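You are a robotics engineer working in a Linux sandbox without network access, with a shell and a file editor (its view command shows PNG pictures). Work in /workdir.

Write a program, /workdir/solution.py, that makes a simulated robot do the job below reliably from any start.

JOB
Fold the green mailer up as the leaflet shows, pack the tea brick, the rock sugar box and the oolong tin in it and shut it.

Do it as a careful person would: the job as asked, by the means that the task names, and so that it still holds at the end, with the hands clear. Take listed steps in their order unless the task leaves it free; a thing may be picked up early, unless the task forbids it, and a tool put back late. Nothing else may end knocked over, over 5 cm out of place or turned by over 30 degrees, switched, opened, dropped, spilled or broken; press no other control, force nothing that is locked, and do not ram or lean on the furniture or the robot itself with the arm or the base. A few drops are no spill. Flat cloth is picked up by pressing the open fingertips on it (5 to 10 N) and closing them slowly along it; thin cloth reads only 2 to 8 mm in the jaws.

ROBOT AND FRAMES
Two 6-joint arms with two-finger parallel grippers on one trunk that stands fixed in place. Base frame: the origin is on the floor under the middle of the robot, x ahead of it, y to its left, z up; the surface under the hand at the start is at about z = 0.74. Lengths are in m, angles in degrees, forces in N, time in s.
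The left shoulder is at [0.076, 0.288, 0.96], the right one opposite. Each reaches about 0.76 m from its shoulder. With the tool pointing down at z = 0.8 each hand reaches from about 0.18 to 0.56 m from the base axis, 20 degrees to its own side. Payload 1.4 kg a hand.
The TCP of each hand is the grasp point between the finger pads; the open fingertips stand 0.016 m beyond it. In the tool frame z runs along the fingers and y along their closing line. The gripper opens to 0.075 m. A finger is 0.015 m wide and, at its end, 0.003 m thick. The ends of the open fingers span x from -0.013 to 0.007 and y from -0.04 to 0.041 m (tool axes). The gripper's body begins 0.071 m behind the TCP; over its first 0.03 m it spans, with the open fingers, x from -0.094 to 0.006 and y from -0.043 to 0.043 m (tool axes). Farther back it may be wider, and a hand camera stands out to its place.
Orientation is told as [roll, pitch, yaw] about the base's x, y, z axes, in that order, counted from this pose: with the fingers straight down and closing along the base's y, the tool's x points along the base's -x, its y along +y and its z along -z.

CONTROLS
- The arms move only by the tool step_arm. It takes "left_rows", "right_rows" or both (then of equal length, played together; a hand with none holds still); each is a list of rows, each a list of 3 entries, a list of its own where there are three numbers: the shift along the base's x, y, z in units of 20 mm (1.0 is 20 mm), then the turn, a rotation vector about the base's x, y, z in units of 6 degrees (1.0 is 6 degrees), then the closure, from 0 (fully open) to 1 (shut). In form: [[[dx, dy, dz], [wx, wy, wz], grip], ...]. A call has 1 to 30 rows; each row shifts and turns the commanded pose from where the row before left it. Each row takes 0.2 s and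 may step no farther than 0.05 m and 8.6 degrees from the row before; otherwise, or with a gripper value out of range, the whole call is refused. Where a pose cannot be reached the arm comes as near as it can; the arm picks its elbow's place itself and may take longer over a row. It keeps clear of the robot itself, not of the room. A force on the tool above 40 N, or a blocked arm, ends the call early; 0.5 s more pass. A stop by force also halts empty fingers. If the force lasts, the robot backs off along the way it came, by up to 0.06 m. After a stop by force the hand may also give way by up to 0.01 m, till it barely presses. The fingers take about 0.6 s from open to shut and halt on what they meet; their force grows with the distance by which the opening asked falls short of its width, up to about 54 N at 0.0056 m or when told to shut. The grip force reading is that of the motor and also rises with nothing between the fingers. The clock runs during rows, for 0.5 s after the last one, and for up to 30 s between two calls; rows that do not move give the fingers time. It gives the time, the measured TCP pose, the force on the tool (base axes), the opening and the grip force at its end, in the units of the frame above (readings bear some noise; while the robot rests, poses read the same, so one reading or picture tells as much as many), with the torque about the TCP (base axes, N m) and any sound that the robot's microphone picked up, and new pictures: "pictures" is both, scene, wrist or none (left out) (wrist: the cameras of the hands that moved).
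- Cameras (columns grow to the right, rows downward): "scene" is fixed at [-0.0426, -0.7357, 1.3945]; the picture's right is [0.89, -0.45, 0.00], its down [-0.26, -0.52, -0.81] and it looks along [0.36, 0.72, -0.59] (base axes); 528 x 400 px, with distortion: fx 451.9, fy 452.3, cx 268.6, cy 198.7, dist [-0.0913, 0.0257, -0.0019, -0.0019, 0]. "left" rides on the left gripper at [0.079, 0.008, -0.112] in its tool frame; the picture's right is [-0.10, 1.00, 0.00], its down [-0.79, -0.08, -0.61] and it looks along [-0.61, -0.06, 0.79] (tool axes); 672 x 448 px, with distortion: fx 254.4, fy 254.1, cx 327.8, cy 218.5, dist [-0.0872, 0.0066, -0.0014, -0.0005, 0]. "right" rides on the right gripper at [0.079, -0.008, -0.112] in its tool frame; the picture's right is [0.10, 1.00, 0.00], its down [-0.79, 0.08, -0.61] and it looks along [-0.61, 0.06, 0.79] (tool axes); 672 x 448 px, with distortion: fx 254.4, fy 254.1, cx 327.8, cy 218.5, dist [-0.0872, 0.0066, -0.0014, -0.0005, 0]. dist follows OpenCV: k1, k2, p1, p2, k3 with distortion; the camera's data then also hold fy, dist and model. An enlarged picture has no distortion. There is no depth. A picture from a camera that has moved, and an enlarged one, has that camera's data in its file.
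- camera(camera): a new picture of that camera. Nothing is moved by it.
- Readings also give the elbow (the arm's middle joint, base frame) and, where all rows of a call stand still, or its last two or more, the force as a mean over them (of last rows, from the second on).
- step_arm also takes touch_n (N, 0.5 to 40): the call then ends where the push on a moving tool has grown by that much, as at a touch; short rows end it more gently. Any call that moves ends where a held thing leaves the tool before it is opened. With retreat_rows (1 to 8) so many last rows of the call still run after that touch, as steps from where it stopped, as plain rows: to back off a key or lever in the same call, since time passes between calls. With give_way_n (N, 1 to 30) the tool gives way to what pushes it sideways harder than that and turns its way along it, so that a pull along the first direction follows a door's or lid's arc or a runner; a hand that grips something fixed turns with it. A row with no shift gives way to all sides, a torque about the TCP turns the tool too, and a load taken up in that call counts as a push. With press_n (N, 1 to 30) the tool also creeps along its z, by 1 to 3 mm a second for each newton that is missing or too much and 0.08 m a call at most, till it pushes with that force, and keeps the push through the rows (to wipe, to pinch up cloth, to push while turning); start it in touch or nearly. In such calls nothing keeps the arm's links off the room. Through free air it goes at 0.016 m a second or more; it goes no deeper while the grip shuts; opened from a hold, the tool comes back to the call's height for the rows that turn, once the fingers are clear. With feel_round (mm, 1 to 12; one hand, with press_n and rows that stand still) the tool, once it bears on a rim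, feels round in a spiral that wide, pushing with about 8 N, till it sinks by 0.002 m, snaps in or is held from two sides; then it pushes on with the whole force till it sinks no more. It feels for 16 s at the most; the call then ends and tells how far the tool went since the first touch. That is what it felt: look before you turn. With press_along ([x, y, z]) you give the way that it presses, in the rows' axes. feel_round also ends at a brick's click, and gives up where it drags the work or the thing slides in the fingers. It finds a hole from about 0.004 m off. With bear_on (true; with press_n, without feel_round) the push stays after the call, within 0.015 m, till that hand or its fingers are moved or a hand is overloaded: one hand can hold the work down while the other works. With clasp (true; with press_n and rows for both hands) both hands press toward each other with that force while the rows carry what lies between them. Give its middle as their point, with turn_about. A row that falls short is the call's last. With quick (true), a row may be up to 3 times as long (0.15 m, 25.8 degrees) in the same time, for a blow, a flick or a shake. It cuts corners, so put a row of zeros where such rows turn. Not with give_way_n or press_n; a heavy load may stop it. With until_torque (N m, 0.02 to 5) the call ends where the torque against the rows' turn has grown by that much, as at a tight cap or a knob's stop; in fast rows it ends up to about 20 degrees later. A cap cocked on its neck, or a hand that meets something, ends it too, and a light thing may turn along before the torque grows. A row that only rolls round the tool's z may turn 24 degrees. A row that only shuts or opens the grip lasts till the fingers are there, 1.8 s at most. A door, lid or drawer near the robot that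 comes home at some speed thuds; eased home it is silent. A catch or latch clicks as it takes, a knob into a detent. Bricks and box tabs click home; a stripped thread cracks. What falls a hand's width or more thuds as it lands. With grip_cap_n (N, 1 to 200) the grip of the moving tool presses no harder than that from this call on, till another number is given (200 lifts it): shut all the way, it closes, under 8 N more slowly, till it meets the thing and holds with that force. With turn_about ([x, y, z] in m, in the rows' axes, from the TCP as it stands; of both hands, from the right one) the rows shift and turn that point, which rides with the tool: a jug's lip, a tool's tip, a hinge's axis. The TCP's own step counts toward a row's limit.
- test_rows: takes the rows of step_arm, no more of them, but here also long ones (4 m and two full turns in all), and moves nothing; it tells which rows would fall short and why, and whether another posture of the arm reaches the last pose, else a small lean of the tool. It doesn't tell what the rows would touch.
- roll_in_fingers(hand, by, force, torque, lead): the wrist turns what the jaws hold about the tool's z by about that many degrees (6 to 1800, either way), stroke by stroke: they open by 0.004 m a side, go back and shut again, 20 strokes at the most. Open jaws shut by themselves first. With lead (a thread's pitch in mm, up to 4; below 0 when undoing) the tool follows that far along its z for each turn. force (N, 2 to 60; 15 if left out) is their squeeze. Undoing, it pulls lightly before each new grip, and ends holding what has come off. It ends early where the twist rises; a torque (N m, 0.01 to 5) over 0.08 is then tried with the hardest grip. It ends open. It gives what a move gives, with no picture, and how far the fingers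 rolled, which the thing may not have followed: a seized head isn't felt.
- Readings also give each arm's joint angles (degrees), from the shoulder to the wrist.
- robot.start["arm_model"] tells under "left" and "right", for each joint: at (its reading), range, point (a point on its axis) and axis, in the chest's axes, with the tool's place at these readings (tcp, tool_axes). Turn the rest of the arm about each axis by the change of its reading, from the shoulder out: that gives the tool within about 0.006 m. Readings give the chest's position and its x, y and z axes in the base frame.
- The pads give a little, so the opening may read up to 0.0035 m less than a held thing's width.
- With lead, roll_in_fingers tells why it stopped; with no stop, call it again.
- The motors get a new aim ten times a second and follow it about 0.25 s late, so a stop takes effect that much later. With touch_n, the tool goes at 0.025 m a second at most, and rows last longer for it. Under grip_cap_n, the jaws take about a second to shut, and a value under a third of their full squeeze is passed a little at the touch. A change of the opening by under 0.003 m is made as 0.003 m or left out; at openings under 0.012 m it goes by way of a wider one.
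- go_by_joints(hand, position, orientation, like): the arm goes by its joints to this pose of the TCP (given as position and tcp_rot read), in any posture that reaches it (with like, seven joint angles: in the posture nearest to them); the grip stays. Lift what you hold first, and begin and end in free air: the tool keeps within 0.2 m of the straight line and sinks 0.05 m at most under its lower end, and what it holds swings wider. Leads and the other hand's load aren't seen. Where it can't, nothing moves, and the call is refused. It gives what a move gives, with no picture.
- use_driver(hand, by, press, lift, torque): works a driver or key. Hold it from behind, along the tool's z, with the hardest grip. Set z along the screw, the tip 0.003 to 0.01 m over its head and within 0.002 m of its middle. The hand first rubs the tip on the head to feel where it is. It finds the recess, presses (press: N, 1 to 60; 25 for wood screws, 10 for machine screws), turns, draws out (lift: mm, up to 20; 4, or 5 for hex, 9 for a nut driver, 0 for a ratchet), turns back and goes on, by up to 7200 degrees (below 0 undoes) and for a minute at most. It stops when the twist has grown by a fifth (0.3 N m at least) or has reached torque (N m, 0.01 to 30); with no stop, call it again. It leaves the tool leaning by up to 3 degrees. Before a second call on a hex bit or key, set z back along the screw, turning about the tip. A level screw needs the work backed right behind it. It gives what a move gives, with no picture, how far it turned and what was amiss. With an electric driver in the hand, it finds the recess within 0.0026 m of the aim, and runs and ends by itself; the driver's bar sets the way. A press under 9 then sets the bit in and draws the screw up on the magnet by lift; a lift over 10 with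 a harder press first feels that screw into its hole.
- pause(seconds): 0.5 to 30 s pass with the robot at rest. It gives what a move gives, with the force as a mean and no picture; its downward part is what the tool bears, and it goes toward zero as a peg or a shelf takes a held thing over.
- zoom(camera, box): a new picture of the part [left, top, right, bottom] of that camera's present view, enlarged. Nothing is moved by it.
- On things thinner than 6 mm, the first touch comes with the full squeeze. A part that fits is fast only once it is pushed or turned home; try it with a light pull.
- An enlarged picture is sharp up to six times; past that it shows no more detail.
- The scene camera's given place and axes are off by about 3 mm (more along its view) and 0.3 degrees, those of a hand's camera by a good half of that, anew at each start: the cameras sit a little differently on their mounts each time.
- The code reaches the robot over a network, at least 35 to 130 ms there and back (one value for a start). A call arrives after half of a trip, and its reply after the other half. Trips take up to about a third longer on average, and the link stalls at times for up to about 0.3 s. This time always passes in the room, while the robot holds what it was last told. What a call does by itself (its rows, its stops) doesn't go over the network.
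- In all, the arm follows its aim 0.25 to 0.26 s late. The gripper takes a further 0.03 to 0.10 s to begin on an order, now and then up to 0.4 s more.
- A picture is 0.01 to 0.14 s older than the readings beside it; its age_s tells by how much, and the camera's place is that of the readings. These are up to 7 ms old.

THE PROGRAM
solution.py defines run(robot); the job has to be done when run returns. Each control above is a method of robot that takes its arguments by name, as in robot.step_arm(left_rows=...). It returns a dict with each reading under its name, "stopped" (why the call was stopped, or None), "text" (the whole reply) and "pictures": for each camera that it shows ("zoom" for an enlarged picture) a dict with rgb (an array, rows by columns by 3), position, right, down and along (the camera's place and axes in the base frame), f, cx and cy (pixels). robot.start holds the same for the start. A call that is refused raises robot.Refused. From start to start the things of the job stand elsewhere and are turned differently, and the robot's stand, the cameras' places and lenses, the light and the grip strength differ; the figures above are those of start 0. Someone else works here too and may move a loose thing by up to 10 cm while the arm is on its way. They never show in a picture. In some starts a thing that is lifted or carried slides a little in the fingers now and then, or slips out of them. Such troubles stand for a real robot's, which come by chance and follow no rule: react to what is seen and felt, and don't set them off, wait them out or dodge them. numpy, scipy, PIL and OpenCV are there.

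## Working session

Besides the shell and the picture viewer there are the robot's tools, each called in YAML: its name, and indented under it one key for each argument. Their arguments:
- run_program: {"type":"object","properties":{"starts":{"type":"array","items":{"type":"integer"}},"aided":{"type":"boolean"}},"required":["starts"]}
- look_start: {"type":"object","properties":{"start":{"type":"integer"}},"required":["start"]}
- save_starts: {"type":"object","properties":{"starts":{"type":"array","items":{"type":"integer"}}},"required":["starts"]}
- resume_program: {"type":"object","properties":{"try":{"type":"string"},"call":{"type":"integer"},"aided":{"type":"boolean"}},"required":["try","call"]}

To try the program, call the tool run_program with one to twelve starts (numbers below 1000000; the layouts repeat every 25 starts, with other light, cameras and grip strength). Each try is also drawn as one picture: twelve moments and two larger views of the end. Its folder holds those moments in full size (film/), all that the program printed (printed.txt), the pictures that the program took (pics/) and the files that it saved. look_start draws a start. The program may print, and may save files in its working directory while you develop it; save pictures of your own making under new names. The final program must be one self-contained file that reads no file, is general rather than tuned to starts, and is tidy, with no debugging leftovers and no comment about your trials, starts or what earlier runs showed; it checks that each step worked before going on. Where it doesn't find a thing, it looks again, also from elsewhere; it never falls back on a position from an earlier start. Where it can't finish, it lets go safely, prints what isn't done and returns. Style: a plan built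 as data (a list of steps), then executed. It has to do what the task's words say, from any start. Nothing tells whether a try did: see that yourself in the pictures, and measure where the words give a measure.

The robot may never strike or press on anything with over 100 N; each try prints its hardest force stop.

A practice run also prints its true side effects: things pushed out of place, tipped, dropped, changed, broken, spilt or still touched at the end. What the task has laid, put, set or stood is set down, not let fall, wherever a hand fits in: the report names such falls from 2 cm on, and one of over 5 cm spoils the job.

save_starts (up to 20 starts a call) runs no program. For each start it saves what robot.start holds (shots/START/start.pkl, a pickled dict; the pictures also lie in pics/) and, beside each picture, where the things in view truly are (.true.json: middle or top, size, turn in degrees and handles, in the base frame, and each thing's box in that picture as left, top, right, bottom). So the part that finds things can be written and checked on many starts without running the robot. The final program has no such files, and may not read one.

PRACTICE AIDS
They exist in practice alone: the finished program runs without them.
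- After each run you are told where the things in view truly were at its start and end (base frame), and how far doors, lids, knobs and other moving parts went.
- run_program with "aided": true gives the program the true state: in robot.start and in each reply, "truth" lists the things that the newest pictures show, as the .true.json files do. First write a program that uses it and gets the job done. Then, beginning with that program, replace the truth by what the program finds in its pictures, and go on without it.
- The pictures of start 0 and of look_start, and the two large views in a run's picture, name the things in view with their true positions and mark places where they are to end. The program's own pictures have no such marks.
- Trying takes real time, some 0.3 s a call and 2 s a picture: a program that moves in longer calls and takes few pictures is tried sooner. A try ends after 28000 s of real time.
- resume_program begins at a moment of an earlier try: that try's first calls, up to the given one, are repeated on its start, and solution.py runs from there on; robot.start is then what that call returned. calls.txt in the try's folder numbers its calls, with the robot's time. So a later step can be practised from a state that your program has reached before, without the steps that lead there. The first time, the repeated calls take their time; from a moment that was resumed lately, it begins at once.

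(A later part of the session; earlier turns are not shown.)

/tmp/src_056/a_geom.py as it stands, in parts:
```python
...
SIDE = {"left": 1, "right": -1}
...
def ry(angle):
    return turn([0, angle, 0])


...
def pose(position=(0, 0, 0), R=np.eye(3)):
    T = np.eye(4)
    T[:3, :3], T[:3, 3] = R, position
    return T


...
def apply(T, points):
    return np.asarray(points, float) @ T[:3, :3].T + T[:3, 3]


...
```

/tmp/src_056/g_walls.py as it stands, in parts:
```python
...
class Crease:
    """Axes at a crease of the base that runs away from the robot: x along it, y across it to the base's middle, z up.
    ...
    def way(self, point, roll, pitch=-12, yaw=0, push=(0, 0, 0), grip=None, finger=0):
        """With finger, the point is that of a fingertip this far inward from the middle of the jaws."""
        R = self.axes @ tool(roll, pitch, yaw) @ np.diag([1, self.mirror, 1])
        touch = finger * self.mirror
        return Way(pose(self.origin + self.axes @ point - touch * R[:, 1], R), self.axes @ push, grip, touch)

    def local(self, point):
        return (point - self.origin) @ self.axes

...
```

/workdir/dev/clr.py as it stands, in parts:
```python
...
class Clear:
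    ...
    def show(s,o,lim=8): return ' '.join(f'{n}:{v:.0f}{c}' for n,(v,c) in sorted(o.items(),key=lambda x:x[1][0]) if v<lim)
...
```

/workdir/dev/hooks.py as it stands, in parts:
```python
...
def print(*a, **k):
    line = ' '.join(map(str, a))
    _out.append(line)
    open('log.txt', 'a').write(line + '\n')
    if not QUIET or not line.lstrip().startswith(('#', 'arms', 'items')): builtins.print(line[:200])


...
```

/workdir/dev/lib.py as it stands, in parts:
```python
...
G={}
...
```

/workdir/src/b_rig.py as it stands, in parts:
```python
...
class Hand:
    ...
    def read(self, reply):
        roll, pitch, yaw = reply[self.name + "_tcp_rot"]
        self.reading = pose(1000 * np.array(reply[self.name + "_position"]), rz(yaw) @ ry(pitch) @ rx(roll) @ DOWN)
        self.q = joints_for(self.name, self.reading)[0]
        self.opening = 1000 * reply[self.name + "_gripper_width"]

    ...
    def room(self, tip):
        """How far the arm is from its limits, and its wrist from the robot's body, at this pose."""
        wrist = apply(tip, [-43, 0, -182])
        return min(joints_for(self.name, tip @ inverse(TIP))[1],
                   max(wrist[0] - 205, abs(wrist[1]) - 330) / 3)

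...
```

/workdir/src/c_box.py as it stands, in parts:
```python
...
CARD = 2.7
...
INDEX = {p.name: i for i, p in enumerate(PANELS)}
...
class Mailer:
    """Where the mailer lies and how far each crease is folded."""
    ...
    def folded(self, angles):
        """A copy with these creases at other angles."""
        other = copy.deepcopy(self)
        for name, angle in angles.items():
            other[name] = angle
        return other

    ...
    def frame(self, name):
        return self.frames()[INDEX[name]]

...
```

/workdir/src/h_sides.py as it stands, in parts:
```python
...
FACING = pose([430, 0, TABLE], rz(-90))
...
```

```bash
cd /workdir && cat src/i_pack.py src/j_close.py; cat dev/clr.py; cat /tmp/q2.py; cat dev/lib.py
```

```text
# ---------------------------------------------------------------- packing

LID_ROOM = np.array([15, 9])    # what the wings and the flap need along the walls


def pack(job, attempt, item, along, slide):
    """Lay the item in its place in the row, and see that it leaves room for the lid's wings and flap."""
    for moves in range(4):
        level = job.mailer.level()
        hold = hover_over(job, item, [level @ pose([along, across, CARD], rz(90)) for across in (0, 6)])
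        if hold:
            carry(job, item, hold, slide * level[:3, 0])
            find_item(job, item)
        elif not is_within(job.mailer, job.places[item.name][:3, 3]):
            park(job, item)
        place = job.places[item.name]
        in_row = abs(apply(inverse(level), place[:3, 3])[0] - along - slide) < 9
        tell('seen %s' % apply(inverse(level), place[:3, 3]))
        if is_within(job.mailer, apply(place, body(item)), LID_ROOM) and (in_row or moves):
            return
    raise Trouble(f"the {item.name} doesn't lie well in the box")


# ---------------------------------------------------------------- shutting the lid

WINGS = [f"{side} wing" for side in HANDS]
LID_HINGE, FLAP_HINGE = 116.6, 231.6
SHUT_LID = 79
WINGS_IN = 40      # the lid's angle at which the side walls keep the wings in
LID_FREE = {"lid": (40, 92), "flap": (0, 100)}


def wing_grip(mailer, side):
    """Jaws over the wing's upper corner, leaning outward so that their heel clears the lid."""
    frame = mailer.frame(f"{side} wing")
    out, up = -SIDE[side] * frame[:3, 0], frame[:3, 1]
    axes = np.array([out, np.cross(-up, out), -up]).T @ ry(-38)
    return pose(apply(frame, [-SIDE[side] * 113, LID_HINGE + 82, CARD / 2]), axes)


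def tuck_wings(job, attempt):
    """Turn both wings in, and tip the lid forward by them till they stand between the side walls."""
    rig, mailer = job.rig, job.mailer
    if mailer["lid"] > 50:
        return job.believe(mailer.folded(dict.fromkeys(WINGS, 88)))

    def gripped(hand, wing, lid):
        trial = mailer.folded({f"{hand.name} wing": wing, "lid": lid})
        return Way(wing_grip(trial, hand.name), (0, 0, -min(4.5, 175 / (82 * sin(max(lid, 0)) + 25))))

    for hand in rig.hands:
        rig.travel(hand, wing_grip(mailer, hand.name) @ pose([0, 0, -55]), closure(32))
    rig.settle(*rig.hands)
    rig.move({hand: wing_grip(mailer, hand.name) for hand in rig.hands}, pace=15)
    rig.move({hand: hand.way._replace(grip=SHUT) for hand in rig.hands}, rest=3, grip_cap_n=1.5 * CARD_GRIP)
    if not all(has_card(hand) for hand in rig.hands):
        raise Trouble("a wing isn't in the jaws")
    rig.move({hand: [gripped(hand, wing, mailer["lid"]) for wing in np.linspace(mailer[f"{hand.name} wing"], 98, 20)]
              for hand in rig.hands}, rest=2)
    tell('turned')
    rig.move({hand: [gripped(hand, np.interp(lid, [20, 36], [98, 95]), lid) for lid in span(mailer["lid"], WINGS_IN, 3)]
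              for hand in rig.hands}, rest=2)
    tell('carried %s %s' % tuple((hand.tip - hand.aim)[:3, 3] for hand in rig.hands))
    job.believe(mailer.folded({"lid": WINGS_IN, **dict.fromkeys(WINGS, 92)}))
    hand, helper, axes = rig.right, rig.left, job.mailer.frame("lid")[:3, :3]

    def leave_wing(hand):
        rig.move({hand: Way(hand.aim, grip=closure(20))}, rest=1)
        clear = pose(axes @ [0, 32, 14]) @ hand.aim
        rig.move({hand: [clear, pose([0, 75 * hand.side, 0]) @ clear]}, pace=15)

    def carried(lid):
        return Way(flap_grip(job.mailer.folded({"lid": lid})), (0, 0, -2.5))

    def pressed(lid):
        return on_lid(job, helper, lid, 75, np.interp(lid, [56, 62], [0, 1]) * np.array([-1.5 * cos(lid), 0, -5]))

    rig.move({helper: Way(helper.aim, (0, 0, -4))})
    leave_wing(hand)
    tell('one left')
    rig.travel(hand, carried(WINGS_IN).tip @ pose([0, 0, -50]), closure(36))
    rig.settle(hand)
    rig.move({hand: carried(WINGS_IN).tip}, pace=15)
    rig.set_grip(hand, SHUT, CARD_GRIP)
    if not has_card(hand):
        raise Trouble("the flap isn't in the jaws")
    rig.move({hand: carried(WINGS_IN)})
    leave_wing(helper)
    tell('both left %s' % (hand.tip - hand.aim)[:3, 3])
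    job.stand_back(helper)
    rig.move({hand: [carried(lid) for lid in span(WINGS_IN, 59, 4)]}, pace=12, rest=2)
    tell('61 %s' % (hand.tip - hand.aim)[:3, 3])
    job.believe(job.mailer.folded({"lid": 59}))
    rig.travel(helper, pressed(48).tip, SHUT)
    rig.move({helper: [pressed(56), pressed(61)]}, pace=8, rest=1)
    rig.move({hand: Way(hand.aim, grip=closure(30))}, rest=1)
    rig.move({hand: hand.aim @ pose([0, 0, -50])}, pace=15)
    tell('flap left')
    job.stand_back(hand)
    rig.move({helper: [pressed(lid) for lid in span(61, 89, 5)]}, pace=12, rest=2)
    tell('lid down')
    rig.move({helper: [helper.aim] + [on_lid(job, helper, lid, 75) for lid in span(80, 30, 10)]}, pace=12, rest=2)
    tell('lid free')
    job.believe(job.mailer.folded({"lid": 60, **dict.fromkeys(WINGS, 88)}))
    job.stand_back()
    job.look({"lid": (10, 90)}, shift=10)
    if job.mailer["lid"] < 50:
        raise Trouble("the wings aren't between the side walls")


def flap_grip(mailer):
    """Jaws over the straight flap's right corner."""
    frame = mailer.frame("flap")
    along, down = -frame[:3, 0], -frame[:3, 1]
    return pose(apply(frame, [52, FLAP_HINGE + 26, CARD / 2]), np.array([along, np.cross(down, along), down]).T @ ry(48))


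def lid_point(mailer, hand, lid, out, aside):
    return apply(mailer.folded({"lid": lid}).frame("lid"), [-hand.side * aside, LID_HINGE + out, -2 * cos(lid)])


def on_lid(job, hand, lid, out, push=(0, 0, 0), aside=25, roll=25, pitch=6):
    """Shut fingertips on the lid's top, this far out from its hinge."""
    crease = Crease(job, f"{hand.name} wall")
    return crease.way(crease.local(lid_point(job.mailer, hand, lid, out, aside)), roll, pitch, 90, push=push)


FLAP_ASIDE, FLAP_EDGE = 26, 284.3


def bend_flap(job, attempt):
    """Hold the lid down and fold its flap over the front wall."""
    rig, crease = job.rig, Crease(job, "right wall")
    hand, helper, start, rest = crease.hand, crease.helper, job.mailer["lid"], job.mailer["flap"]
    peak = 68 + 8 * attempt

    def pushed(flap, share=1, lid=None):
        frame = job.mailer.folded({"lid": lid or np.interp(flap, [30, 50, 72], [88, 86, 82]), "flap": flap}).frame("flap")
        point = apply(frame, [FLAP_ASIDE, FLAP_HINGE + 40, -2.5 * sin(flap)])
        force = share * (crease_moment(flap, rest) + max(0, 3 * (flap - 40))) / 40 * frame[:3, 2]
        return crease.way(crease.local(point), 15, np.interp(flap, [0, 70], [-10, -30]), 90, push=force @ crease.axes)

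    def held(lid, weight, brace=0):
        return on_lid(job, helper, lid, 35, (-brace, 0, -weight))

    rig.travel(helper, held(start - 25, 0).tip, SHUT)
    rig.move({helper: [held(start, 0), held(88, 14)]}, pace=8, rest=1)
    tell('held')
    rig.travel(hand, pushed(rest - 10, lid=start).tip, SHUT)
    ways = [pushed(flap) for flap in span(rest - 10, peak, 6)]
    rig.move({hand: ways, helper: [held(88, 14, 0.5 * way.push[0]) for way in ways]}, pace=8, rest=2)
    tell('peak %s' % (hand.tip - hand.aim)[:3, 3])
    rig.move({hand: [pushed(flap, 0.3) for flap in span(peak, 0, 10)] + [pushed(0, lid=55)], helper: held(88, 14)}, pace=12)
    rig.move({helper: [held(88, 0), held(50, 0), pose([0, 0, 30]) @ held(50, 0).tip]}, pace=10)
    job.believe(job.mailer.folded({"lid": 68, "flap": 30}))
    job.stand_back()
    job.look({"lid": (45, 90), "flap": (0, 60)}, shift=8)
    if job.mailer["flap"] < 12:
        raise Trouble("the flap stays straight")


def is_shut(mailer):
    return mailer["lid"] > SHUT_LID and mailer["flap"] > SHUT_LID


def tuck_flap(job, attempt):
    """Push the flap's edge in over the front wall, and shut the lid with the fingertips as a shoehorn."""
    rig, crease, behind, mailer = job.rig, Crease(job, "right wall"), Crease(job, "left wall"), job.mailer
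    hand, helper, rest = crease.hand, crease.helper, mailer["flap"]
    hinge = apply(mailer.frame("lid"), [FLAP_ASIDE, LID_HINGE, 0])
    if is_shut(mailer):
        return

    def edge(lid, flap):
        return apply(mailer.folded({"lid": lid, "flap": flap}).frame("flap"), [FLAP_ASIDE, FLAP_EDGE, 0])

    def horn(point, force=0, press=0):
        """The push points at the lid's hinge, so it folds the flap and leaves the lid."""
        along = (hinge - point) / np.linalg.norm(hinge - point)
        return crease.way(crease.local(point) - [2.5, 0, 9], 25, -14, 90, push=force * along @ crease.axes - [0, 0, press])

    def backstop(force=0, off=(0, 0, 0)):
        return behind.way(behind.local(apply(mailer.level(), [FLAP_ASIDE, 64, 53])) + off, 55, 9, 90, push=(-force, 0, 0))

    def pressed(lid, force=0):
        return on_lid(job, helper, lid, 58, (-0.3 * force * cos(lid), 0, -force), 55, 33, 10)

    def short():
        return crease.local(hand.aim[:3, 3]) - crease.local(hand.tip[:3, 3])

    flaps = span(rest, 116, 5)
    edges = [edge(np.interp(flap, [rest, 90, 116], [mailer["lid"], 53, 52]), flap) for flap in flaps]
    forces = [crease_moment(flap, rest) / np.interp(flap, [0, 30, 60, 90, 116], [5, 19, 33, 47, 68]) for flap in flaps]
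    rig.travel(helper, backstop(off=(12, 0, 8)).tip, SHUT)
    rig.travel(hand, pose([-22, 0, 0]) @ horn(edges[0]).tip, SHUT)
    rig.settle(hand, helper)
    rig.move({hand: horn(edges[0]), helper: backstop()}, pace=8)
    rig.move({hand: list(map(horn, edges, forces, np.interp(flaps, [80, 110], [-1.5, 0]))), helper: [backstop(force) for force in forces]}, pace=8, rest=2)
    force = forces[-1]
    for _ in range(4):
        tell('push %.1f %s' % (force, short()))
        if short()[0] < 2:
            break
        force += min(0.3 * short()[0] + 0.5, 3)
        rig.move({hand: horn(edges[-1], force), helper: backstop(force)}, rest=2)
    inside = np.array([*edges[-1][:2], TABLE + 62])
    rig.move({hand: horn(inside, force, 3)}, pace=4, rest=2)
    tell('hook %s' % short())
    rig.move({hand: horn(inside, 0, 1), helper: [backstop(), backstop(off=(12, 0, 8))]}, pace=4, rest=1)
    tell('relaxed %s' % short())
    job.believe(mailer.folded({"lid": 55, "flap": 110}))
    if short()[0] > 16 or short()[2] < -6:
        raise Trouble("the fingertips aren't inside the front wall")
    rig.travel(helper, pressed(35).tip)
    rig.move({helper: [pressed(54), pressed(62, 8), pressed(72, 10)]}, pace=6, rest=2)
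    tell('pressed %s %s' % (short(), (helper.tip - helper.aim)[:3, 3]))
    rig.move({hand: [hand.aim, hand.aim @ pose([0, 0, -14]), pose([-50, 0, 30]) @ hand.aim]}, pace=6)
    tell('out')
    rig.move({helper: pressed(90, 16)}, pace=6, rest=2)
    tell('shut %s' % (helper.tip - helper.aim)[:3, 3])
    let_up(rig, helper)
    job.believe(mailer.folded({"lid": 90, "flap": 90}))
    job.stand_back()
    job.look(LID_FREE, shift=10)
    if not is_shut(job.mailer):
        raise Trouble("the lid doesn't stay shut")


def press_lid(job, attempt):
    """Press the lid home along its front edge."""
    rig = job.rig
    for hand in rig.hands:
        spot = on_lid(job, hand, 90, 100, aside=45, roll=15, pitch=-5)
        rig.travel(hand, pose([0, 0, 28]) @ spot.tip, SHUT)
        rig.move({hand: [spot, Way(spot.tip, (0, 0, -10))]}, pace=6, rest=2)
        tell('home %s' % (hand.tip - hand.aim)[:3, 3])
        let_up(rig, hand)
        job.stand_back(hand)
    job.look(LID_FREE, shift=6)
    if not is_shut(job.mailer):
        raise Trouble("the lid doesn't stay shut")


"""Signed clearance between gripper and card panels (dev)."""
import numpy as np
from scipy.spatial import ConvexHull
class Clear:
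    def __init__(s,G):
        s.G=G;g=np.mgrid[-224:225:2.5,-117:285:2.5].reshape(2,-1).T;k=G['panel_at'](g)
        s.flat,s.k=g[k>=0],k[k>=0];s.cache={}
    def card(s,m):
        F=m.frames()[s.k];return np.einsum('nij,nj->ni',F[:,:3,:2],s.flat)+F[:,:3,2]*1.35+F[:,:3,3]
    def parts(s,opening):
        G=s.G;o=round(opening)
        if o not in s.cache:
            P=[j for p in G['FINGER'] for j in G['jaws'](p,o)]+G['PALM'];s.cache[o]=(P,[np.unique(np.round(ConvexHull(p).equations,5),axis=0) for p in P])
        return s.cache[o]
    def __call__(s,m,tip,opening=0,skip=(),pts=None):
        G=s.G;P,E=s.parts(opening);p=G['apply'](G['inverse'](tip),s.card(m) if pts is None else pts)
        d=np.array([(p@e[:,:3].T+e[:,3]).max(1) for e in E])-1.35
        out={}
        for i,pn in enumerate(G['PANELS']):
            if pn.name not in skip:
                dd=d[:,s.k==i];j=dd.min(1).argmin();out[pn.name]=(dd[j].min(),'ffFFPMC'[j])
        if 'table' not in skip: out['table']=(min(G['apply'](tip,q)[:,2].min() for q in P[2:])-740,'t')
        return out
    def show(s,o,lim=8): return ' '.join(f'{n}:{v:.0f}{c}' for n,(v,c) in sorted(o.items(),key=lambda x:x[1][0]) if v<lim)
    def pair(s,a,oa,b,ob):
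        G=s.G;Pa,_=s.parts(oa);_,Eb=s.parts(ob)
        p=G['apply'](G['inverse'](b)@a,np.vstack([G['filled'](q) for q in Pa]))
        return min((p@e[:,:3].T+e[:,3]).max(1).min() for e in Eb), np.linalg.norm(G['apply'](a,[-43,0,-136])-G['apply'](b,[-43,0,-136]))
import sys;sys.path.insert(0,'/workdir/dev')
from lib import *
from clr import Clear
globals().update(G)
C=Clear(G)
m=Mailer(FACING.copy())
for n in INDEX:
    if n not in('base','lid','flap'): m[n]=90
H={}
for n in HANDS:
    h=Hand.__new__(Hand);h.name=n;h.side=SIDE[n];h.offset=np.zeros(6);h.opening=3;H[n]=h
for lid in (-5,15,30,36,40,44):
    t=m.folded({'lid':lid,'left wing':95,'right wing':95})
    a,b=wing_grip(t,'left'),wing_grip(t,'right')
    print(lid,'room %.0f'%H['left'].room(a),H['left'].joints(a),C.show(C(t,a,3,skip=('left wing',)),15),'|',C.show(C(t,a,20,skip=('left wing',)),15),C.pair(a,3,b,3))
    f=flap_grip(t);print('   flap',H['right'].room(f),C.pair(a,3,f,36),C.pair(a,20,f,3), C.pair(pose(t.frame('lid')[:3,:3]@[0,32,14])@a,20,f,3))
"""G = all names of the program (offline); load_look(path), load_job(run,k)"""
import glob,pickle,numpy as np,copy
np.set_printoptions(precision=1,suppress=True,linewidth=200)
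G={}
exec(''.join(open(f).read() for f in sorted(glob.glob('/workdir/src/*.py'))),G)
def mk(d):
    m=G['Mailer'](d['pose']);vars(m).update(d);return m
def load_look(p):
    d=pickle.load(open(p,'rb'));vs=[]
    for pic,where,doubt,blind in d['views']:
        v=G['View'](pic,where,doubt);v.blind=blind.astype(np.float32);vs.append(v)
    return mk(d['before']),d['args'],d['truth'] and mk(d['truth']),vs
```

```bash
cd /workdir && ls runs/037*; cat runs/037*/printed.txt | cut -c1-200 | head -60; for s in 0 2 3 4 8 10; do echo == $s; grep -A60 '\[6\]' runs/061_start$s/log.txt | sed '/\[13\]/q' | grep -v look | cut -c1-150; done
```

```text
calls.txt
ear249.png
ear269.png
ear285.png
ear303.png
ear321.png
film
film.png
look260.pkl
look279.pkl
look294.pkl
look313.pkl
look330.pkl
look344.pkl
look382.pkl
pics
printed.txt
solution.py
sq336.png
st10.pkl
st11.pkl
st12.pkl
st13.pkl
st14.pkl
st15.pkl
under353.png
w357.png
w360.png
w362.png
w364.png
w366.png
w369.png
w372.png
#249 peak T@408.0,-9.0,-96.0 t0 fr=89 ba=66 li=-3 fl=1 LFE=-41 LBE=119 LG=-1 RFE=-41 RBE=-27 ~fl,RBE,RT,RI,RG
#260 look s731 m0.11 d [-9.6 -7.4] -0.2 ba:69/69 LBE:60/61 LW:-4/0 RW:-3/0
#269 peak T@409.0,-8.0,-96.0 t0 fr=89 ba=73 li=-3 fl=1 LFE=-41 LBE=172 LG=-1 RFE=-41 RBE=-15 ~fl,RBE,RT,RI,RG
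#279 look s730 m0.13 d [-9.3 -8.2] -0.2 ba:72/73 LBE:99/93
#279 [9] fold the left back ear in (2s) @399.7,-15.2,-96.2 fr=89 ba=73 li=-3 fl=1 LFE=-41 LBE=93 LG=-1 RFE=-41 RBE=-17 | T@409.0,-7.0,-96.0 t0 fr=89 ba=73 li=-3 fl=1 LFE=-41 LBE=93 LG=-1 RFE=-41 RBE=-
#285 peak T@410.0,-7.0,-96.0 t0 fr=82 ba=73 li=-3 fl=1 LFE=158 LBE=93 LG=-1 RFE=-41 RBE=-17 ~li,fl,LG,RI,RG
#294 look s729 m0.13 d [-9.2 -8.4] -0.2 fr:79/82 LFE:79/83
#294 [10] fold the left front ear in (1s) @400.8,-14.4,-96.2 fr=82 ba=73 li=-3 fl=1 LFE=83 LBE=93 LG=-1 RFE=-41 RBE=-18 | T@410.0,-6.0,-96.0 t0 fr=82 ba=73 li=-3 fl=1 LFE=83 LBE=93 LG=-1 RFE=-41 RBE=-
#303 peak T@410.0,-6.0,-96.0 t0 fr=82 ba=76 li=-3 fl=1 LFE=83 LBE=93 LG=-1 RFE=-41 RBE=142 ~fl,LT,LI,LG,RI
#313 look s719 m0.15 d [-9.9 -7.4] -0.1 ba:76/76 RBE:73/74
#313 [11] fold the right back ear in (1s) @401.1,-14.4,-96.1 fr=82 ba=76 li=-3 LFE=83 LBE=93 LG=-1 RFE=-41 RBE=74 | T@411.0,-7.0,-96.0 t0 fr=82 ba=76 li=-3 LFE=83 LBE=93 LG=-1 RFE=-41 RBE=74 ~fr,ba,li
#321 peak T@411.0,-7.0,-96.0 t0 fr=82 ba=76 li=-3 LFE=83 LBE=93 LG=-1 RFE=158 RBE=74 ~fl,LT,LI,LG,RG
#330 look s750 m0.11 d [-9.2 -7.6] -0.1 fr:79/82 RFE:80/83
#330 [12] fold the right front ear in (1s) @401.8,-14.6,-96.1 fr=82 ba=76 li=-3 LFE=83 LBE=93 LG=-1 RFE=83 RBE=74 | T@411.0,-7.0,-96.0 t0 fr=82 ba=76 li=-3 LFE=83 LBE=93 LG=-1 RFE=83 RBE=74 ~fr,ba,li,
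#336 pressed T@413.0,-7.0,-96.0 t0 fr=82 ba=92 li=-3 LFE=83 LBE=92 LG=-1 RFE=83 RBE=74 ~RFE,RBE,RW,RT,RI
#344 look s786 m0.11 d [-9.2 -7.2] -1.0 ba:90/91 LBE:107/92
#344 [13] square the back wall (1s) @403.8,-14.2,-97.0 fr=82 ba=91 li=-3 LFE=83 LBE=92 LG=-1 RFE=83 RBE=74 | T@413.0,-7.0,-96.0 t0 fr=82 ba=91 li=-3 LFE=83 LBE=92 LG=-1 RFE=83 RBE=74 ~fr,ba,li,LBE,LW
#353 under T@406.0,-6.0,-97.0 t21 fr=62 ba=83 li=-3 LFE=83 LBE=92 LG=-1 RFE=83 RBE=74 ~li,fl,LI,LG,RG
#355 down T@410.0,-6.0,-96.0 t0 fr=89 ba=83 li=-3 LFE=83 LBE=92 LG=-1 RFE=83 RBE=74 RW=6 RT=3 RI=3 ~li,fl,LI,LG,RG
#356 to 60 [1.  1.  1.8] T@410.0,-6.0,-96.0 t0 fr=89 ba=80 li=-3 LFE=83 LBE=92 LG=-1 RFE=85 RBE=77 RW=44 RT=9 RI=8 ~li,fl,LT,LI,LG
#357 to 125 [ 2.6  0.5 -0.7] T@410.0,-6.0,-96.0 t0 fr=89 ba=79 li=-3 LFE=83 LBE=92 LG=-1 RFE=90 RBE=90 RW=90 RT=18 RI=13 ~li,fl,LT,LI,LG
#359 open T@410.0,-6.0,-96.0 t0 fr=89 ba=79 li=-3 LFE=83 LBE=92 LG=-1 RFE=90 RBE=91 RW=90 RT=25 RI=12 ~li,fl,LT,LI,LG
#360 to 180 [1.5 4.7 0.1] 54 T@410.0,-6.0,-96.0 t0 fr=89 ba=80 li=-3 LFE=83 LBE=92 LG=-1 RFE=89 RBE=89 RW=87 RT=73 RI=16 ~li,fl,LT,LI,LG
#362 to 225 [-0.4 -0.8 -3.8] 38 T@410.0,-6.0,-96.0 t0 fr=89 ba=81 li=-3 LFE=83 LBE=92 LG=-1 RFE=89 RBE=89 RW=88 RT=73 RI=67 ~li,fl,LT,LI,LG
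#364 to 250 [-2.  -4.1 -4.5] 26 T@410.0,-6.0,-96.0 t0 fr=89 ba=82 li=-3 LFE=83 LBE=92 LG=-1 RFE=90 RBE=89 RW=89 RT=72 RI=93 ~li,fl,LT,LI,LG
#366 shut 9.0 T@410.0,-6.0,-96.0 t0 fr=89 ba=82 li=-3 LFE=83 LBE=92 LG=-1 RFE=90 RBE=90 RW=90 RT=69 RI=111 ~li,fl,LT,LI,LG
#368 down 9.0 T@410.0,-6.0,-96.0 t0 fr=89 ba=83 li=-3 LFE=83 LBE=92 LG=-1 RFE=90 RBE=90 RW=90 RT=69 RI=111 ~li,fl,LT,LI,LG
#369 hard 8.7 T@410.0,-6.0,-96.0 t0 fr=89 ba=83 li=-3 LFE=83 LBE=92 LG=-1 RFE=90 RBE=90 RW=90 RT=69 RI=111 ~li,fl,LT,LI,LG
#372 open T@410.0,-6.0,-96.0 t0 fr=89 ba=83 li=-3 LFE=83 LBE=92 LG=-1 RFE=90 RBE=89 RW=89 RT=64 RI=99 ~li,fl,LT,LI,LG
#382 look s614 m0.27 d [-11.3 -10.3] -1.1 fr:86/89 ba:83/83 RFE:80/86 RBE:74/81 RW:91/51 RT:91/40 RI:90/64
#382 [14] roll the right side wall over (2s) @398.7,-16.3,-97.1 fr=89 ba=83 li=-3 LFE=83 LBE=92 RFE=86 RBE=81 RW=51 RT=40 RI=64 | T@410.0,-6.0,-96.0 t0 fr=89 ba=83 li=-3 LFE=83 LBE=92 RFE=86 RBE=81 RW
== 0
#200 [6] start the back crease (1s) @404,20,-4 | T@414,4,-7 ba=41
#205 at 143 extra 0.0 T@415,4,-7 ba=142 li=-3 LBE=-16
#206 at 144 extra 1.1 T@415,4,-7 ba=143 li=-5 LBE=-19
#214 [7] stand the back wall up (1s) @405,18,-4 | T@415,5,-7 ba=74 li=-0 LBE=-6 RBE=-6
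#221 at 149 extra 0.0 T@415,5,-7 fr=146 LFE=-24 RFE=-24
#222 at 151 extra 1.6 T@415,5,-7 fr=148 LFE=-33 RFE=-33
#223 at 153 extra 2.4 T@415,5,-7 fr=150 LFE=-40 RFE=-40
#232 [8] stand the front wall up (2s) @406,18,-4 | T@415,5,-7 fr=83 LFE=-17 RFE=-17
#245 [9] turn the front to the robot (1s) @430,-2,-90 | T@439,-18,-92 fr=77 ba=72
#251 peak T@439,-18,-92 ba=60 LBE=145 LG=1
#259 [10] fold the left back ear in (1s) @430,-2,-90 | T@439,-18,-92 LBE=76
#263 peak T@439,-18,-92 fr=73 LFE=154
#271 [11] fold the left front ear in (1s) @431,-2,-90 | T@439,-18,-92 LFE=80
#277 peak T@440,-18,-92 ba=60 RBE=145
#285 [12] fold the right back ear in (1s) @432,-3,-90 | T@440,-18,-92 RBE=76
#291 peak T@440,-18,-92 fr=70 RFE=158
#299 [13] fold the right front ear in (1s) @431,-3,-90 | T@440,-18,-92 RFE=82
== 2
#265 [6] start the back crease (1s) @401,-31,-178 | T@408,-38,-178 ba=40
#270 at 143 extra 0.0 T@408,-38,-178 ba=142 li=-4 RBE=-16
#271 at 144 extra 1.0 T@408,-38,-178 ba=143 li=-5 RBE=-19
#279 [7] stand the back wall up (1s) @401,-30,-178 | T@408,-39,-178 ba=74 li=-1 LBE=-6 RBE=-6
#285 at 150 extra 0.0 T@408,-39,-178 fr=145 LFE=-22 RFE=-22
#286 at 153 extra 1.2 T@408,-39,-178 fr=147 LFE=-28 RFE=-28
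#295 [8] stand the front wall up (1s) @401,-30,-178 | T@408,-39,-178 fr=80 LFE=-11 RFE=-11
#307 [9] turn the front to the robot (1s) @430,2,-90 | T@440,-9,-92 fr=74 ba=72
#314 peak T@440,-9,-92 ba=61 LBE=138
#322 [10] fold the left back ear in (1s) @431,3,-90 | T@440,-9,-92 LBE=72
#328 peak T@440,-9,-92 fr=66 LFE=152
#336 [11] fold the left front ear in (1s) @430,2,-90 | T@440,-9,-92 LFE=79
#343 peak T@440,-9,-92 ba=59 RBE=148
#351 [12] fold the right back ear in (1s) @431,2,-90 | T@441,-9,-92 RBE=77
#358 peak T@441,-9,-92 fr=67 RFE=157
#366 [13] fold the right front ear in (1s) @430,2,-90 | T@441,-9,-92 RFE=82
== 3
#217 [6] start the back crease (1s) @395,11,-2 | T@391,15,-1 fr=22 ba=40
#222 at 143 extra 0.0 T@391,15,-1 ba=142 li=-2 LBE=-15
#223 at 144 extra 1.1 T@391,15,-1 ba=143 li=-4 LBE=-19
#224 at 145 extra 1.9 T@391,15,-1 ba=144 li=-6 LBE=-22
#232 [7] stand the back wall up (1s) @396,9,-2 | T@391,15,-1 ba=78 li=-0 LBE=-7 RBE=-7
#239 at 150 extra 0.0 T@391,15,-1 fr=144 LFE=-21 RFE=-21
#240 at 152 extra 1.3 T@391,15,-1 fr=147 LFE=-28 RFE=-28
#248 [8] stand the front wall up (1s) @396,8,-2 | T@391,15,-1 fr=80 LFE=-11 RFE=-11
turn the front to the robot: the front wall isn't in the jaws
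turn the front to the robot: the front wall isn't in the jaws
turn the front to the robot: the front wall isn't in the jaws
#279 [9] turn the front to the robot (4s) @395,9,-2 | T@391,15,-1 fr=78
FAILED at 9 turn the front to the robot
END fr=78 ba=78 LFE=-11 LBE=-7 RFE=-11 RBE=-7
== 4
#216 [6] start the back crease (1s) @400,-9,-179 | T@402,-17,180 ba=41
#221 at 142 extra 0.0 T@402,-17,180 ba=142 li=-4 RBE=-14
#222 at 143 extra 1.2 T@402,-17,180 ba=143 li=-5 RBE=-18
#223 at 144 extra 2.1 T@402,-17,180 RBE=-20
#232 [7] stand the back wall up (1s) @400,-6,-179 | T@402,-17,180 ba=80 li=-0 LBE=-7 RBE=-7
#238 at 149 extra 0.0 T@402,-17,180 fr=146 LFE=-25 RFE=-25
#239 at 151 extra 1.5 T@402,-17,180 fr=148 LFE=-32 RFE=-32
#240 at 153 extra 2.5 T@402,-17,180 fr=150 LFE=-41 RFE=-41
#248 [8] stand the front wall up (2s) @399,-7,-179 | T@402,-17,180 fr=84 LFE=-18 RFE=-18
#273 [9] turn the front to the robot (1s) @428,2,-91 | T@433,-13,-92 fr=76 ba=76
#280 peak T@433,-13,-92 ba=66 LBE=141 LG=1
#288 [10] fold the left back ear in (1s) @429,1,-91 | T@433,-13,-92 LBE=73
#294 peak T@433,-13,-92 fr=73 LFE=158
#302 [11] fold the left front ear in (1s) @429,2,-91 | T@433,-13,-92 LFE=82
#309 peak T@433,-12,-92 ba=62 RBE=151
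#317 [12] fold the right back ear in (1s) @429,2,-91 | T@433,-13,-92 RBE=79
#321 peak T@433,-13,-92 fr=72 RFE=153
#329 [13] fold the right front ear in (1s) @430,-0,-91 | T@434,-13,-92 RFE=80
== 8
#205 [6] start the back crease (1s) @413,4,1 | T@408,7,2 ba=41
#210 at 143 extra 0.0 T@408,7,2 ba=141 li=-3 LBE=-14
#211 at 144 extra 1.0 T@408,7,2 ba=142 li=-5 LBE=-17
#224 at 147 extra 0.0 T@408,8,2 ba=146 li=-9 LBE=-25 RBE=-4
#225 at 149 extra 2.3 T@408,8,2 ba=148 li=-12 LBE=-31
#226 at 151 extra 4.1 T@408,8,2 ba=149 li=-14 LBE=-37
#235 [7] stand the back wall up (2s) @414,5,1 | T@409,9,2 ba=86 li=-2 LBE=-19 RBE=-19
#241 at 147 extra 0.0 T@409,9,2 fr=147 LFE=-27 RFE=-27
#242 at 151 extra 1.9 T@409,9,2 fr=150 LFE=-40 RFE=-40
#243 at 157 extra 3.0 T@409,9,2 fr=156 LFE=-61 RFE=-61
#251 [8] stand the front wall up (2s) @414,5,1 | T@409,9,2 fr=86 LFE=-29 RFE=-29
#278 [9] turn the front to the robot (1s) @429,1,-90 | T@424,7,-89 fr=77 ba=83 RFE=-25
#283 peak T@426,5,-91 fr=79 ba=74 LBE=140
#291 [10] fold the left back ear in (1s) @432,0,-91 | T@426,5,-91 LBE=72
#298 peak T@426,5,-91 fr=78 LFE=157
#306 [11] fold the left front ear in (1s) @433,1,-91 | T@427,6,-91 LFE=82
#313 peak T@446,26,-78 t1 ba=92 LW=1 RBE=50 RG=52
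#328 peak T@450,42,-72 li=8 fl=-1 LW=0 RBE=54 RG=62
#336 [12] fold the right back ear in (3s) @438,19,-85 | T@433,27,-84 ba=87 li=1 RBE=28 RG=32
#343 peak T@433,27,-84 fr=71 RFE=159
#351 [13] fold the right front ear in (1s) @439,21,-85 | T@433,27,-84 RFE=83
== 10
#183 [6] start the back crease (1s) @412,2,1 | T@415,-7,0 fr=23 ba=41
#188 at 141 extra 0.0 T@415,-6,0 ba=141 li=-1 LBE=-14
#189 at 142 extra 1.6 T@415,-6,0 ba=143 li=-3 LBE=-17
#190 at 143 extra 2.9 T@415,-6,0 ba=144 li=-4 LBE=-20
#199 [7] stand the back wall up (1s) @412,1,1 | T@415,-6,0 ba=80 li=-0 LBE=-7 RBE=-7
#205 at 149 extra 0.0 T@415,-6,0 fr=146 LFE=-24 RFE=-24
#206 at 151 extra 1.6 T@415,-6,0 fr=148 LFE=-33 RFE=-33
#207 at 153 extra 2.7 T@415,-6,0 fr=150 LFE=-42 RFE=-42
#215 [8] stand the front wall up (1s) @412,1,1 | T@415,-6,0 fr=84 LFE=-19 RFE=-19
#239 [9] turn the front to the robot (1s) @430,-3,-90 | T@433,-10,-91 fr=78 ba=77
#246 peak T@433,-11,-91 ba=66 LBE=145 LG=1
#254 [10] fold the left back ear in (1s) @430,-2,-90 | T@434,-10,-91 LBE=76
#261 peak T@434,-10,-91 fr=74 LFE=157
#269 [11] fold the left front ear in (1s) @432,-2,-90 | T@434,-10,-91 LFE=82
#275 peak T@435,-10,-91 ba=64 RBE=146
#283 [12] fold the right back ear in (1s) @432,-3,-90 | T@435,-10,-91 RBE=76
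#290 peak T@435,-10,-91 fr=70 RFE=157
#298 [13] fold the right front ear in (1s) @432,-4,-90 | T@436,-11,-91 RFE=82
```

```bash
cd /workdir && cp -r src /tmp/src_061 && cat >> dev/lib.py <<'E'
class NS: pass
def bare_job(m):
    j=NS();j.mailer=m;j.rig=NS();H={}
    for n in G['HANDS']:
        h=G['Hand'].__new__(G['Hand']);h.name=n;h.side=G['SIDE'][n];h.offset=np.zeros(6);h.opening=3;H[n]=h
    j.rig.left,j.rig.right=H['left'],H['right'];j.rig.hands=[H['left'],H['right']]
    j.rig.other=lambda h:H['right'] if h is H['left'] else H['left'];return j
E
cat > /tmp/q3.py <<'E'
import sys;sys.path.insert(0,'/workdir/dev')
from lib import *
from clr import Clear
globals().update(G)
C=Clear(G)
m=Mailer(FACING.copy());m['front']=80
for n in ('left front ear','right front ear'): m[n]=-35
job=bare_job(m);side='right';name='right back ear';crease=Crease(job,'right wall')
def path(ba,roll,pitchf,hy,radius=42,yaw=90):
    t=m.folded({'back':ba});out=[]
    for angle in (-25,0,30,50,70,90,110,130,150):
        t[name]=angle;frame=t.frame(name)
        point=apply(frame,[-(96+radius)*SIDE[side],hy,-5])
        w=crease.way(crease.local(point),roll,pitchf(angle),yaw)
        o=C(t,w.tip,0,skip=())
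        e=o.pop(name)
        k=min(o,key=lambda n:o[n][0]);out.append(f'{angle}:{o[k][0]:.0f}{o[k][1]}{"".join(x[0] for x in k.split())}/{e[0]:.0f}{e[1]}/r{crease.hand.room(w.tip):.0f}')
    print(ba,roll,hy,*out)
for ba in (62,75,88): path(ba,48,lambda a:np.interp(a,[40,150],[-10,-22]),88)
print()
for ba in (62,75,88): path(ba,58,lambda a:np.interp(a,[40,150],[-10,-22]),84)
print()
for ba in (62,75,88): path(ba,48,lambda a:np.interp(a,[0,150],[-15,-30]),88)
E
python3 /tmp/q3.py
```

```text
62 48 88 -25:7frw/-4f/r44 0:16frw/-5f/r43 30:18frw/-4f/r44 50:22frw/-4f/r45 70:25frw/-2f/r47 90:26frw/0f/r49 110:23fb/2f/r52 130:20fb/2f/r53 150:14fb/3f/r54
75 48 88 -25:-7Frw/-4f/r44 0:8Frw/-4f/r44 30:17frw/-4f/r44 50:20frw/-3f/r45 70:21frw/-1f/r47 90:21frw/1f/r50 110:21fb/1f/r51 130:18Cri/1f/r51 150:16Cri/2f/r52
88 48 88 -25:-9Frw/-4f/r44 0:-7Frw/-4f/r44 30:9Frw/-2f/r44 50:7Prw/-1f/r45 70:14Prw/-0f/r47 90:16frw/1f/r50 110:16fb/1f/r48 130:13Cri/1f/r48 150:12Cri/1f/r50

62 58 84 -25:-16tt/-4f/r33 0:-8tt/-4f/r33 30:3tt/-4f/r33 50:8tt/-4f/r34 70:11tt/-0f/r37 90:13tt/1f/r40 110:11Cri/2f/r43 130:4Cri/3f/r46 150:-1Cri/2f/r49
75 58 84 -25:-9tt/-4f/r33 0:-4tt/-4f/r33 30:1tt/-4f/r33 50:4tt/-2f/r34 70:6tt/0f/r37 90:6tt/1f/r40 110:5tt/2f/r43 130:-0Cri/2f/r46 150:-3Cri/3f/r48
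88 58 84 -25:-3tt/-5f/r33 0:-2tt/-5f/r33 30:-1tt/-1f/r33 50:-1tt/0f/r34 70:-2tt/1f/r37 90:-3tt/1f/r40 110:-4tt/2f/r43 130:-5tt/2f/r45 150:-7tt/2f/r46

62 48 88 -25:9frw/-4f/r46 0:16frw/-4f/r46 30:18frw/-4f/r48 50:21frw/-4f/r50 70:24frw/-3f/r48 90:24frw/0f/r46 110:21Cri/2f/r45 130:17Cri/3f/r46 150:13Cri/3f/r47
75 48 88 -25:-3Frw/-4f/r46 0:12frw/-4f/r46 30:17frw/-4f/r48 50:19frw/-4f/r50 70:20frw/-2f/r46 90:21frw/0f/r43 110:19Cri/1f/r43 130:13Cri/2f/r44 150:11Cri/2f/r45
88 48 88 -25:-6Frw/-4f/r46 0:-6Frw/-4f/r46 30:14Prw/-3f/r48 50:15Prw/-2f/r48 70:16frw/-1f/r44 90:16frw/0f/r41 110:15fb/1f/r41 130:10Cri/1f/r42 150:8Cri/2f/r44
```

```bash
cd /workdir && cat > /tmp/q4.py <<'E'
import sys;sys.path.insert(0,'/workdir/dev')
from lib import *
from clr import Clear
globals().update(G)
C=Clear(G)
m=Mailer(FACING.copy());m['front']=80
for n in ('left front ear','right front ear'): m[n]=-35
job=bare_job(m);side='right';name='right back ear';crease=Crease(job,'right wall')
def path(ba,f,angles=(-38,-25,-10,5,20,35,50,70,110,150)):
    t=m.folded({'back':ba});out=[]
    for angle in angles:
        roll,pitch,hy,radius,yaw=f(angle,ba)
        t[name]=angle;frame=t.frame(name)
        point=apply(frame,[-(96+radius)*SIDE[side],hy,-5])
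        w=crease.way(crease.local(point),roll,pitch,yaw)
        o=C(t,w.tip,0,skip=())
        e=o.pop(name)
        k=min(o,key=lambda n:o[n][0]);out.append(f'{angle}:{o[k][0]:.0f}{o[k][1]}{"".join(x[0] for x in k.split())}/t{o["table"][0]:.0f}')
    print(ba,*out,'r%.0f'%crease.hand.room(w.tip))
I=np.interp
for f in (lambda a,b:(I(a,[20,70],[55,48]),I(a,[40,150],[-10,-22]),91,I(a,[10,60],[47,42]),90),
          lambda a,b:(I(a,[20,70],[55,48]),I(a,[40,150],[-18,-22]),91,I(a,[10,60],[47,42]),90),
          lambda a,b:(I(a,[20,70],[57,48]),I(a,[40,150],[-18,-22]),93,I(a,[10,60],[46,42]),90),
          lambda a,b:(48,I(a,[40,150],[-10,-22]),88,42,I(a,[20,80],[65,90])),
          lambda a,b:(48,I(a,[40,150],[-10,-22]),88,42,I(a,[20,80],[115,90])),
          lambda a,b:(50,I(a,[40,150],[-10,-22]),88,44,I(a,[20,80],[65,90]))):
    for ba in (60,75,88): path(ba,f)
    print()
E
python3 /tmp/q4.py
```

```text
60 -38:-8tt/t-8 -25:-4tt/t-4 -10:2tt/t2 5:8tt/t8 20:14tt/t14 35:22frw/t25 50:24frw/t34 70:27frw/t45 110:23fb/t44 150:13fb/t34 r55
75 -38:-2Frw/t3 -25:6tt/t6 -10:8tt/t8 5:12tt/t12 20:15tt/t15 35:21frw/t23 50:22frw/t30 70:23frw/t39 110:23fb/t37 150:15fb/t30 r52
88 -38:-6Frw/t12 -25:2Frw/t12 -10:9Frw/t13 5:13Frw/t13 20:13Frw/t14 35:15Frw/t20 50:13Prw/t25 70:14Prw/t32 110:18fb/t29 150:14Cri/t26 r50

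60 -38:-12tt/t-12 -25:-8tt/t-8 -10:-2tt/t-2 5:4tt/t4 20:10tt/t10 35:21frw/t21 50:23frw/t30 70:26frw/t41 110:24fb/t42 150:13fb/t34 r55
75 -38:-1tt/t-1 -25:2tt/t2 -10:4tt/t4 5:8tt/t8 20:11tt/t11 35:19tt/t19 50:21frw/t26 70:22frw/t35 110:23fb/t35 150:15fb/t30 r52
88 -38:-7Frw/t8 -25:1Frw/t8 -10:9tt/t9 5:9tt/t9 20:10tt/t10 35:15tt/t15 50:17frw/t21 70:18frw/t28 110:17fb/t27 150:14Cri/t26 r50

60 -38:-15tt/t-15 -25:-11tt/t-11 -10:-6tt/t-6 5:0tt/t0 20:6tt/t6 35:19tt/t19 50:25frw/t30 70:27frw/t43 110:24fb/t44 150:14fb/t35 r55
75 -38:-4tt/t-4 -25:-2tt/t-2 -10:1tt/t1 5:4tt/t4 20:7tt/t7 35:17tt/t17 50:22frw/t26 70:23frw/t37 110:24fb/t37 150:16fb/t32 r52
88 -38:-4Frw/t5 -25:4Frw/t5 -10:6tt/t6 5:6tt/t6 20:6tt/t6 35:14tt/t14 50:19frw/t21 70:19frw/t30 110:19fb/t29 150:15Prw/t28 r50

60 -38:-8Frw/t10 -25:0Frw/t14 -10:9Frw/t19 5:15frw/t24 20:17frw/t30 35:20frw/t35 50:24frw/t40 70:26frw/t42 110:24fb/t42 150:14fb/t31 r54
75 -38:-5Prw/t20 -25:-8Frw/t22 -10:-3Frw/t25 5:2Frw/t28 20:6Frw/t31 35:10Frw/t33 50:19Prw/t36 70:22frw/t36 110:21fb/t35 150:16Cri/t28 r52
88 -38:-1Prw/t28 -25:-2Prw/t29 -10:4Prw/t29 5:0Frw/t29 20:-4Frw/t30 35:-4Frw/t30 50:3Frw/t31 70:10Prw/t29 110:16fb/t26 150:12Cri/t23 r50

60 -38:10frw/t16 -25:17frw/t19 -10:24frw/t24 5:21frw/t30 20:17frw/t35 35:17frw/t38 50:20frw/t40 70:24frw/t42 110:24fb/t42 150:14fb/t31 r54
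75 -38:0frw/t26 -25:8frw/t28 -10:15frw/t31 5:17frw/t33 20:15frw/t36 35:17frw/t36 50:18frw/t36 70:21frw/t36 110:21fb/t35 150:16Cri/t28 r52
88 -38:-12Frw/t34 -25:-4Frw/t34 -10:4Prw/t35 5:8Prw/t35 20:14Prw/t35 35:14frw/t33 50:15frw/t31 70:16frw/t29 110:16fb/t26 150:12Cri/t23 r50

60 -38:-4Frw/t4 -25:5Frw/t8 -10:13tt/t13 5:15frw/t19 20:18frw/t25 35:20frw/t30 50:24frw/t35 70:26frw/t38 110:24fb/t37 150:15fb/t26 r53
75 -38:-1Frw/t15 -25:-4Frw/t17 -10:1Frw/t19 5:8Frw/t22 20:11Frw/t25 35:11Frw/t28 50:21frw/t31 70:22frw/t32 110:21fb/t30 150:12Cri/t23 r51
88 -38:2Prw/t23 -25:3Prw/t23 -10:8Prw/t23 5:4Frw/t24 20:1Frw/t24 35:2Frw/t24 50:4Frw/t25 70:11Prw/t24 110:16fb/t21 150:10Cri/t17 r49
```

```bash
cd /workdir && cat > /tmp/q5.py <<'E'
exec(open('/tmp/q4.py').read().split('I=np.interp')[0].replace('/t{o["table"][0]:.0f}','/e{e[0]:.0f}').replace("(-38,-25,-10,5,20,35,50,70,110,150)","(-32,-20,-7,5,20,35,50,70,110,150)"))
I=np.interp
for f in (lambda a,b:(48,I(a,[40,150],[-10,-22]),88,42,90),
          lambda a,b:(51,I(a,[40,150],[-10,-22]),88,44,I(a,[20,80],[112,90])),
          lambda a,b:(I(a,[20,80],[53,48]),I(a,[40,150],[-10,-22]),88,I(a,[20,80],[45,42]),I(a,[20,80],[105,90])),
          lambda a,b:(I(a,[20,80],[52,48]),I(a,[40,150],[-10,-22]),88,I(a,[20,80],[45,42]),I(a,[20,80],[120,90])),
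          ):
    for ba in (62,75,85): path(ba,f)
    print()
E
python3 /tmp/q5.py
```

```text
62 -32:3Frw/e-3 -20:9frw/e-4 -7:14frw/e-4 5:15frw/e-4 20:16frw/e-4 35:19frw/e-4 50:22frw/e-4 70:25frw/e-2 110:23fb/e2 150:14fb/e3 r54
75 -32:-11Frw/e-4 -20:-4Frw/e-4 -7:4Frw/e-4 5:11frw/e-4 20:16frw/e-4 35:18frw/e-3 50:20frw/e-3 70:21frw/e-1 110:21fb/e1 150:16Cri/e2 r52
85 -32:-10Frw/e-4 -20:-6Frw/e-4 -7:-8Frw/e-4 5:-3Frw/e-5 20:8Frw/e-3 35:11Prw/e-2 50:10Prw/e-2 70:17frw/e-1 110:17fb/e1 150:13Cri/e1 r50

62 -32:8tt/e-4 -20:12tt/e-4 -7:16tt/e-4 5:20frw/e-4 20:15frw/e-4 35:18frw/e-4 50:22frw/e-3 70:25frw/e-1 110:23Cri/e2 150:13Cri/e3 r53
75 -32:5frw/e-4 -20:10frw/e-4 -7:18frw/e-4 5:17frw/e-4 20:15frw/e-4 35:17frw/e-4 50:19frw/e-4 70:21frw/e-1 110:22Cri/e2 150:11Cri/e2 r50
85 -32:-5Frw/e-4 -20:3Frw/e-4 -7:11frw/e-4 5:14frw/e-4 20:15frw/e-4 35:15frw/e-3 50:16frw/e-2 70:17frw/e-0 110:17fb/e1 150:8Cri/e2 r49

62 -32:-0tt/e-4 -20:3tt/e-4 -7:8tt/e-4 5:12tt/e-4 20:15frw/e-4 35:19frw/e-4 50:21frw/e-4 70:25frw/e-2 110:23fb/e2 150:14fb/e3 r54
75 -32:1Frw/e-4 -20:9Frw/e-4 -7:13tt/e-4 5:15frw/e-4 20:15frw/e-4 35:18frw/e-4 50:19frw/e-3 70:21frw/e-1 110:21fb/e1 150:16Cri/e2 r52
85 -32:-7Frw/e-4 -20:1Frw/e-4 -7:8Frw/e-4 5:14frw/e-4 20:15frw/e-4 35:16frw/e-3 50:17frw/e-1 70:17frw/e-1 110:17fb/e1 150:13Cri/e1 r50

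62 -32:10tt/e-3 -20:13tt/e-4 -7:18tt/e-4 5:21frw/e-4 20:17frw/e-4 35:18frw/e-4 50:20frw/e-3 70:24frw/e-2 110:23fb/e2 150:14fb/e3 r54
75 -32:9frw/e-4 -20:16frw/e-4 -7:22frw/e-4 5:18frw/e-4 20:15frw/e-4 35:17frw/e-4 50:18frw/e-4 70:21frw/e-1 110:21fb/e1 150:16Cri/e2 r52
85 -32:1Frw/e-4 -20:9Prw/e-4 -7:14Prw/e-4 5:16frw/e-4 20:15frw/e-4 35:15frw/e-4 50:16frw/e-3 70:17frw/e-1 110:17fb/e1 150:13Cri/e1 r50
```

```bash
cd /workdir && cat > /tmp/q6.py <<'E'
import sys;sys.path.insert(0,'/workdir/dev')
from lib import *
from clr import Clear
globals().update(G)
C=Clear(G)
m=Mailer(FACING.copy());m['front']=88
for n in INDEX:
    if 'ear' in n: m[n]=78
job=bare_job(m)
def cg(mailer,panel,side,point,lean):
    frame = mailer.frame(f"{side} {panel}")
    out, up = -SIDE[side] * frame[:3, 0], frame[:3, 1]
    axes = np.array([out, np.cross(-up, out), -up]).T @ ry(-lean)
    return pose(apply(frame, [-SIDE[side] * point[0], point[1], CARD / 2]), axes)
for d,h,lean in ((33,38,42),(33,36,46),(36,34,42),(30,38,48)):
  for ba in (55,70,91):
    t=m.folded({'back':ba});a=cg(t,'back ear','left',(96+d,58.6+h),lean)
    print(d,h,lean,ba,'room %.0f'%job.rig.left.room(a),'|',C.show(C(t,a,3,skip=('left back ear',)),16),'|',C.show(C(t,a,32,skip=('left back ear',)),16),'|',C.show(C(t,a@pose([0,0,-45]),32),16), '| err',C.show(C(t.folded({'back':ba+8}),a,32,skip=('left back ear',)),16))
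E
python3 /tmp/q6.py
```

```text
33 38 42 55 room 29 | left wing:4F lid:10F | left wing:4F lid:10F |  | err left wing:-11F lid:-7F flap:-1P
33 38 42 70 room 65 | left wing:4F lid:10F | left wing:4F lid:10F |  | err left wing:-11F lid:-7F flap:-1P
33 38 42 91 room 49 | left wing:4F lid:10F left front ear:14f | left wing:4F lid:10F left front ear:14f | left front ear:15f | err left wing:-11F lid:-7F flap:-1P left front ear:14f
33 36 46 55 room 39 | left wing:12F | left wing:11F |  | err left wing:-8F lid:-1F flap:7P
33 36 46 70 room 71 | left wing:12F | left wing:11F |  | err left wing:-8F lid:-1F flap:7P
33 36 46 91 room 45 | left front ear:10f left wing:12F | left front ear:11f left wing:11F | left front ear:11f | err left wing:-8F lid:-1F flap:7P left front ear:11f
36 34 42 55 room 32 | left wing:6F lid:12F | left wing:5F lid:12F |  | err left wing:-10F lid:-4F flap:4P
36 34 42 70 room 66 | left wing:6F lid:12F | left wing:5F lid:12F |  | err left wing:-10F lid:-4F flap:4P
36 34 42 91 room 48 | left wing:6F left front ear:9f lid:12F | left wing:5F left front ear:11f lid:12F | left front ear:12f | err left wing:-10F lid:-4F flap:4P left front ear:11f
30 38 48 55 room 41 | left wing:14F | left wing:13F |  | err left wing:-6F lid:-0F flap:6P
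30 38 48 70 room 70 | left wing:14F | left wing:13F |  | err left wing:-6F lid:-0F flap:6P
30 38 48 91 room 43 | left front ear:13f left wing:14F | left front ear:13f left wing:13F | left front ear:13f | err left wing:-6F lid:-0F flap:6P left front ear:13f
```

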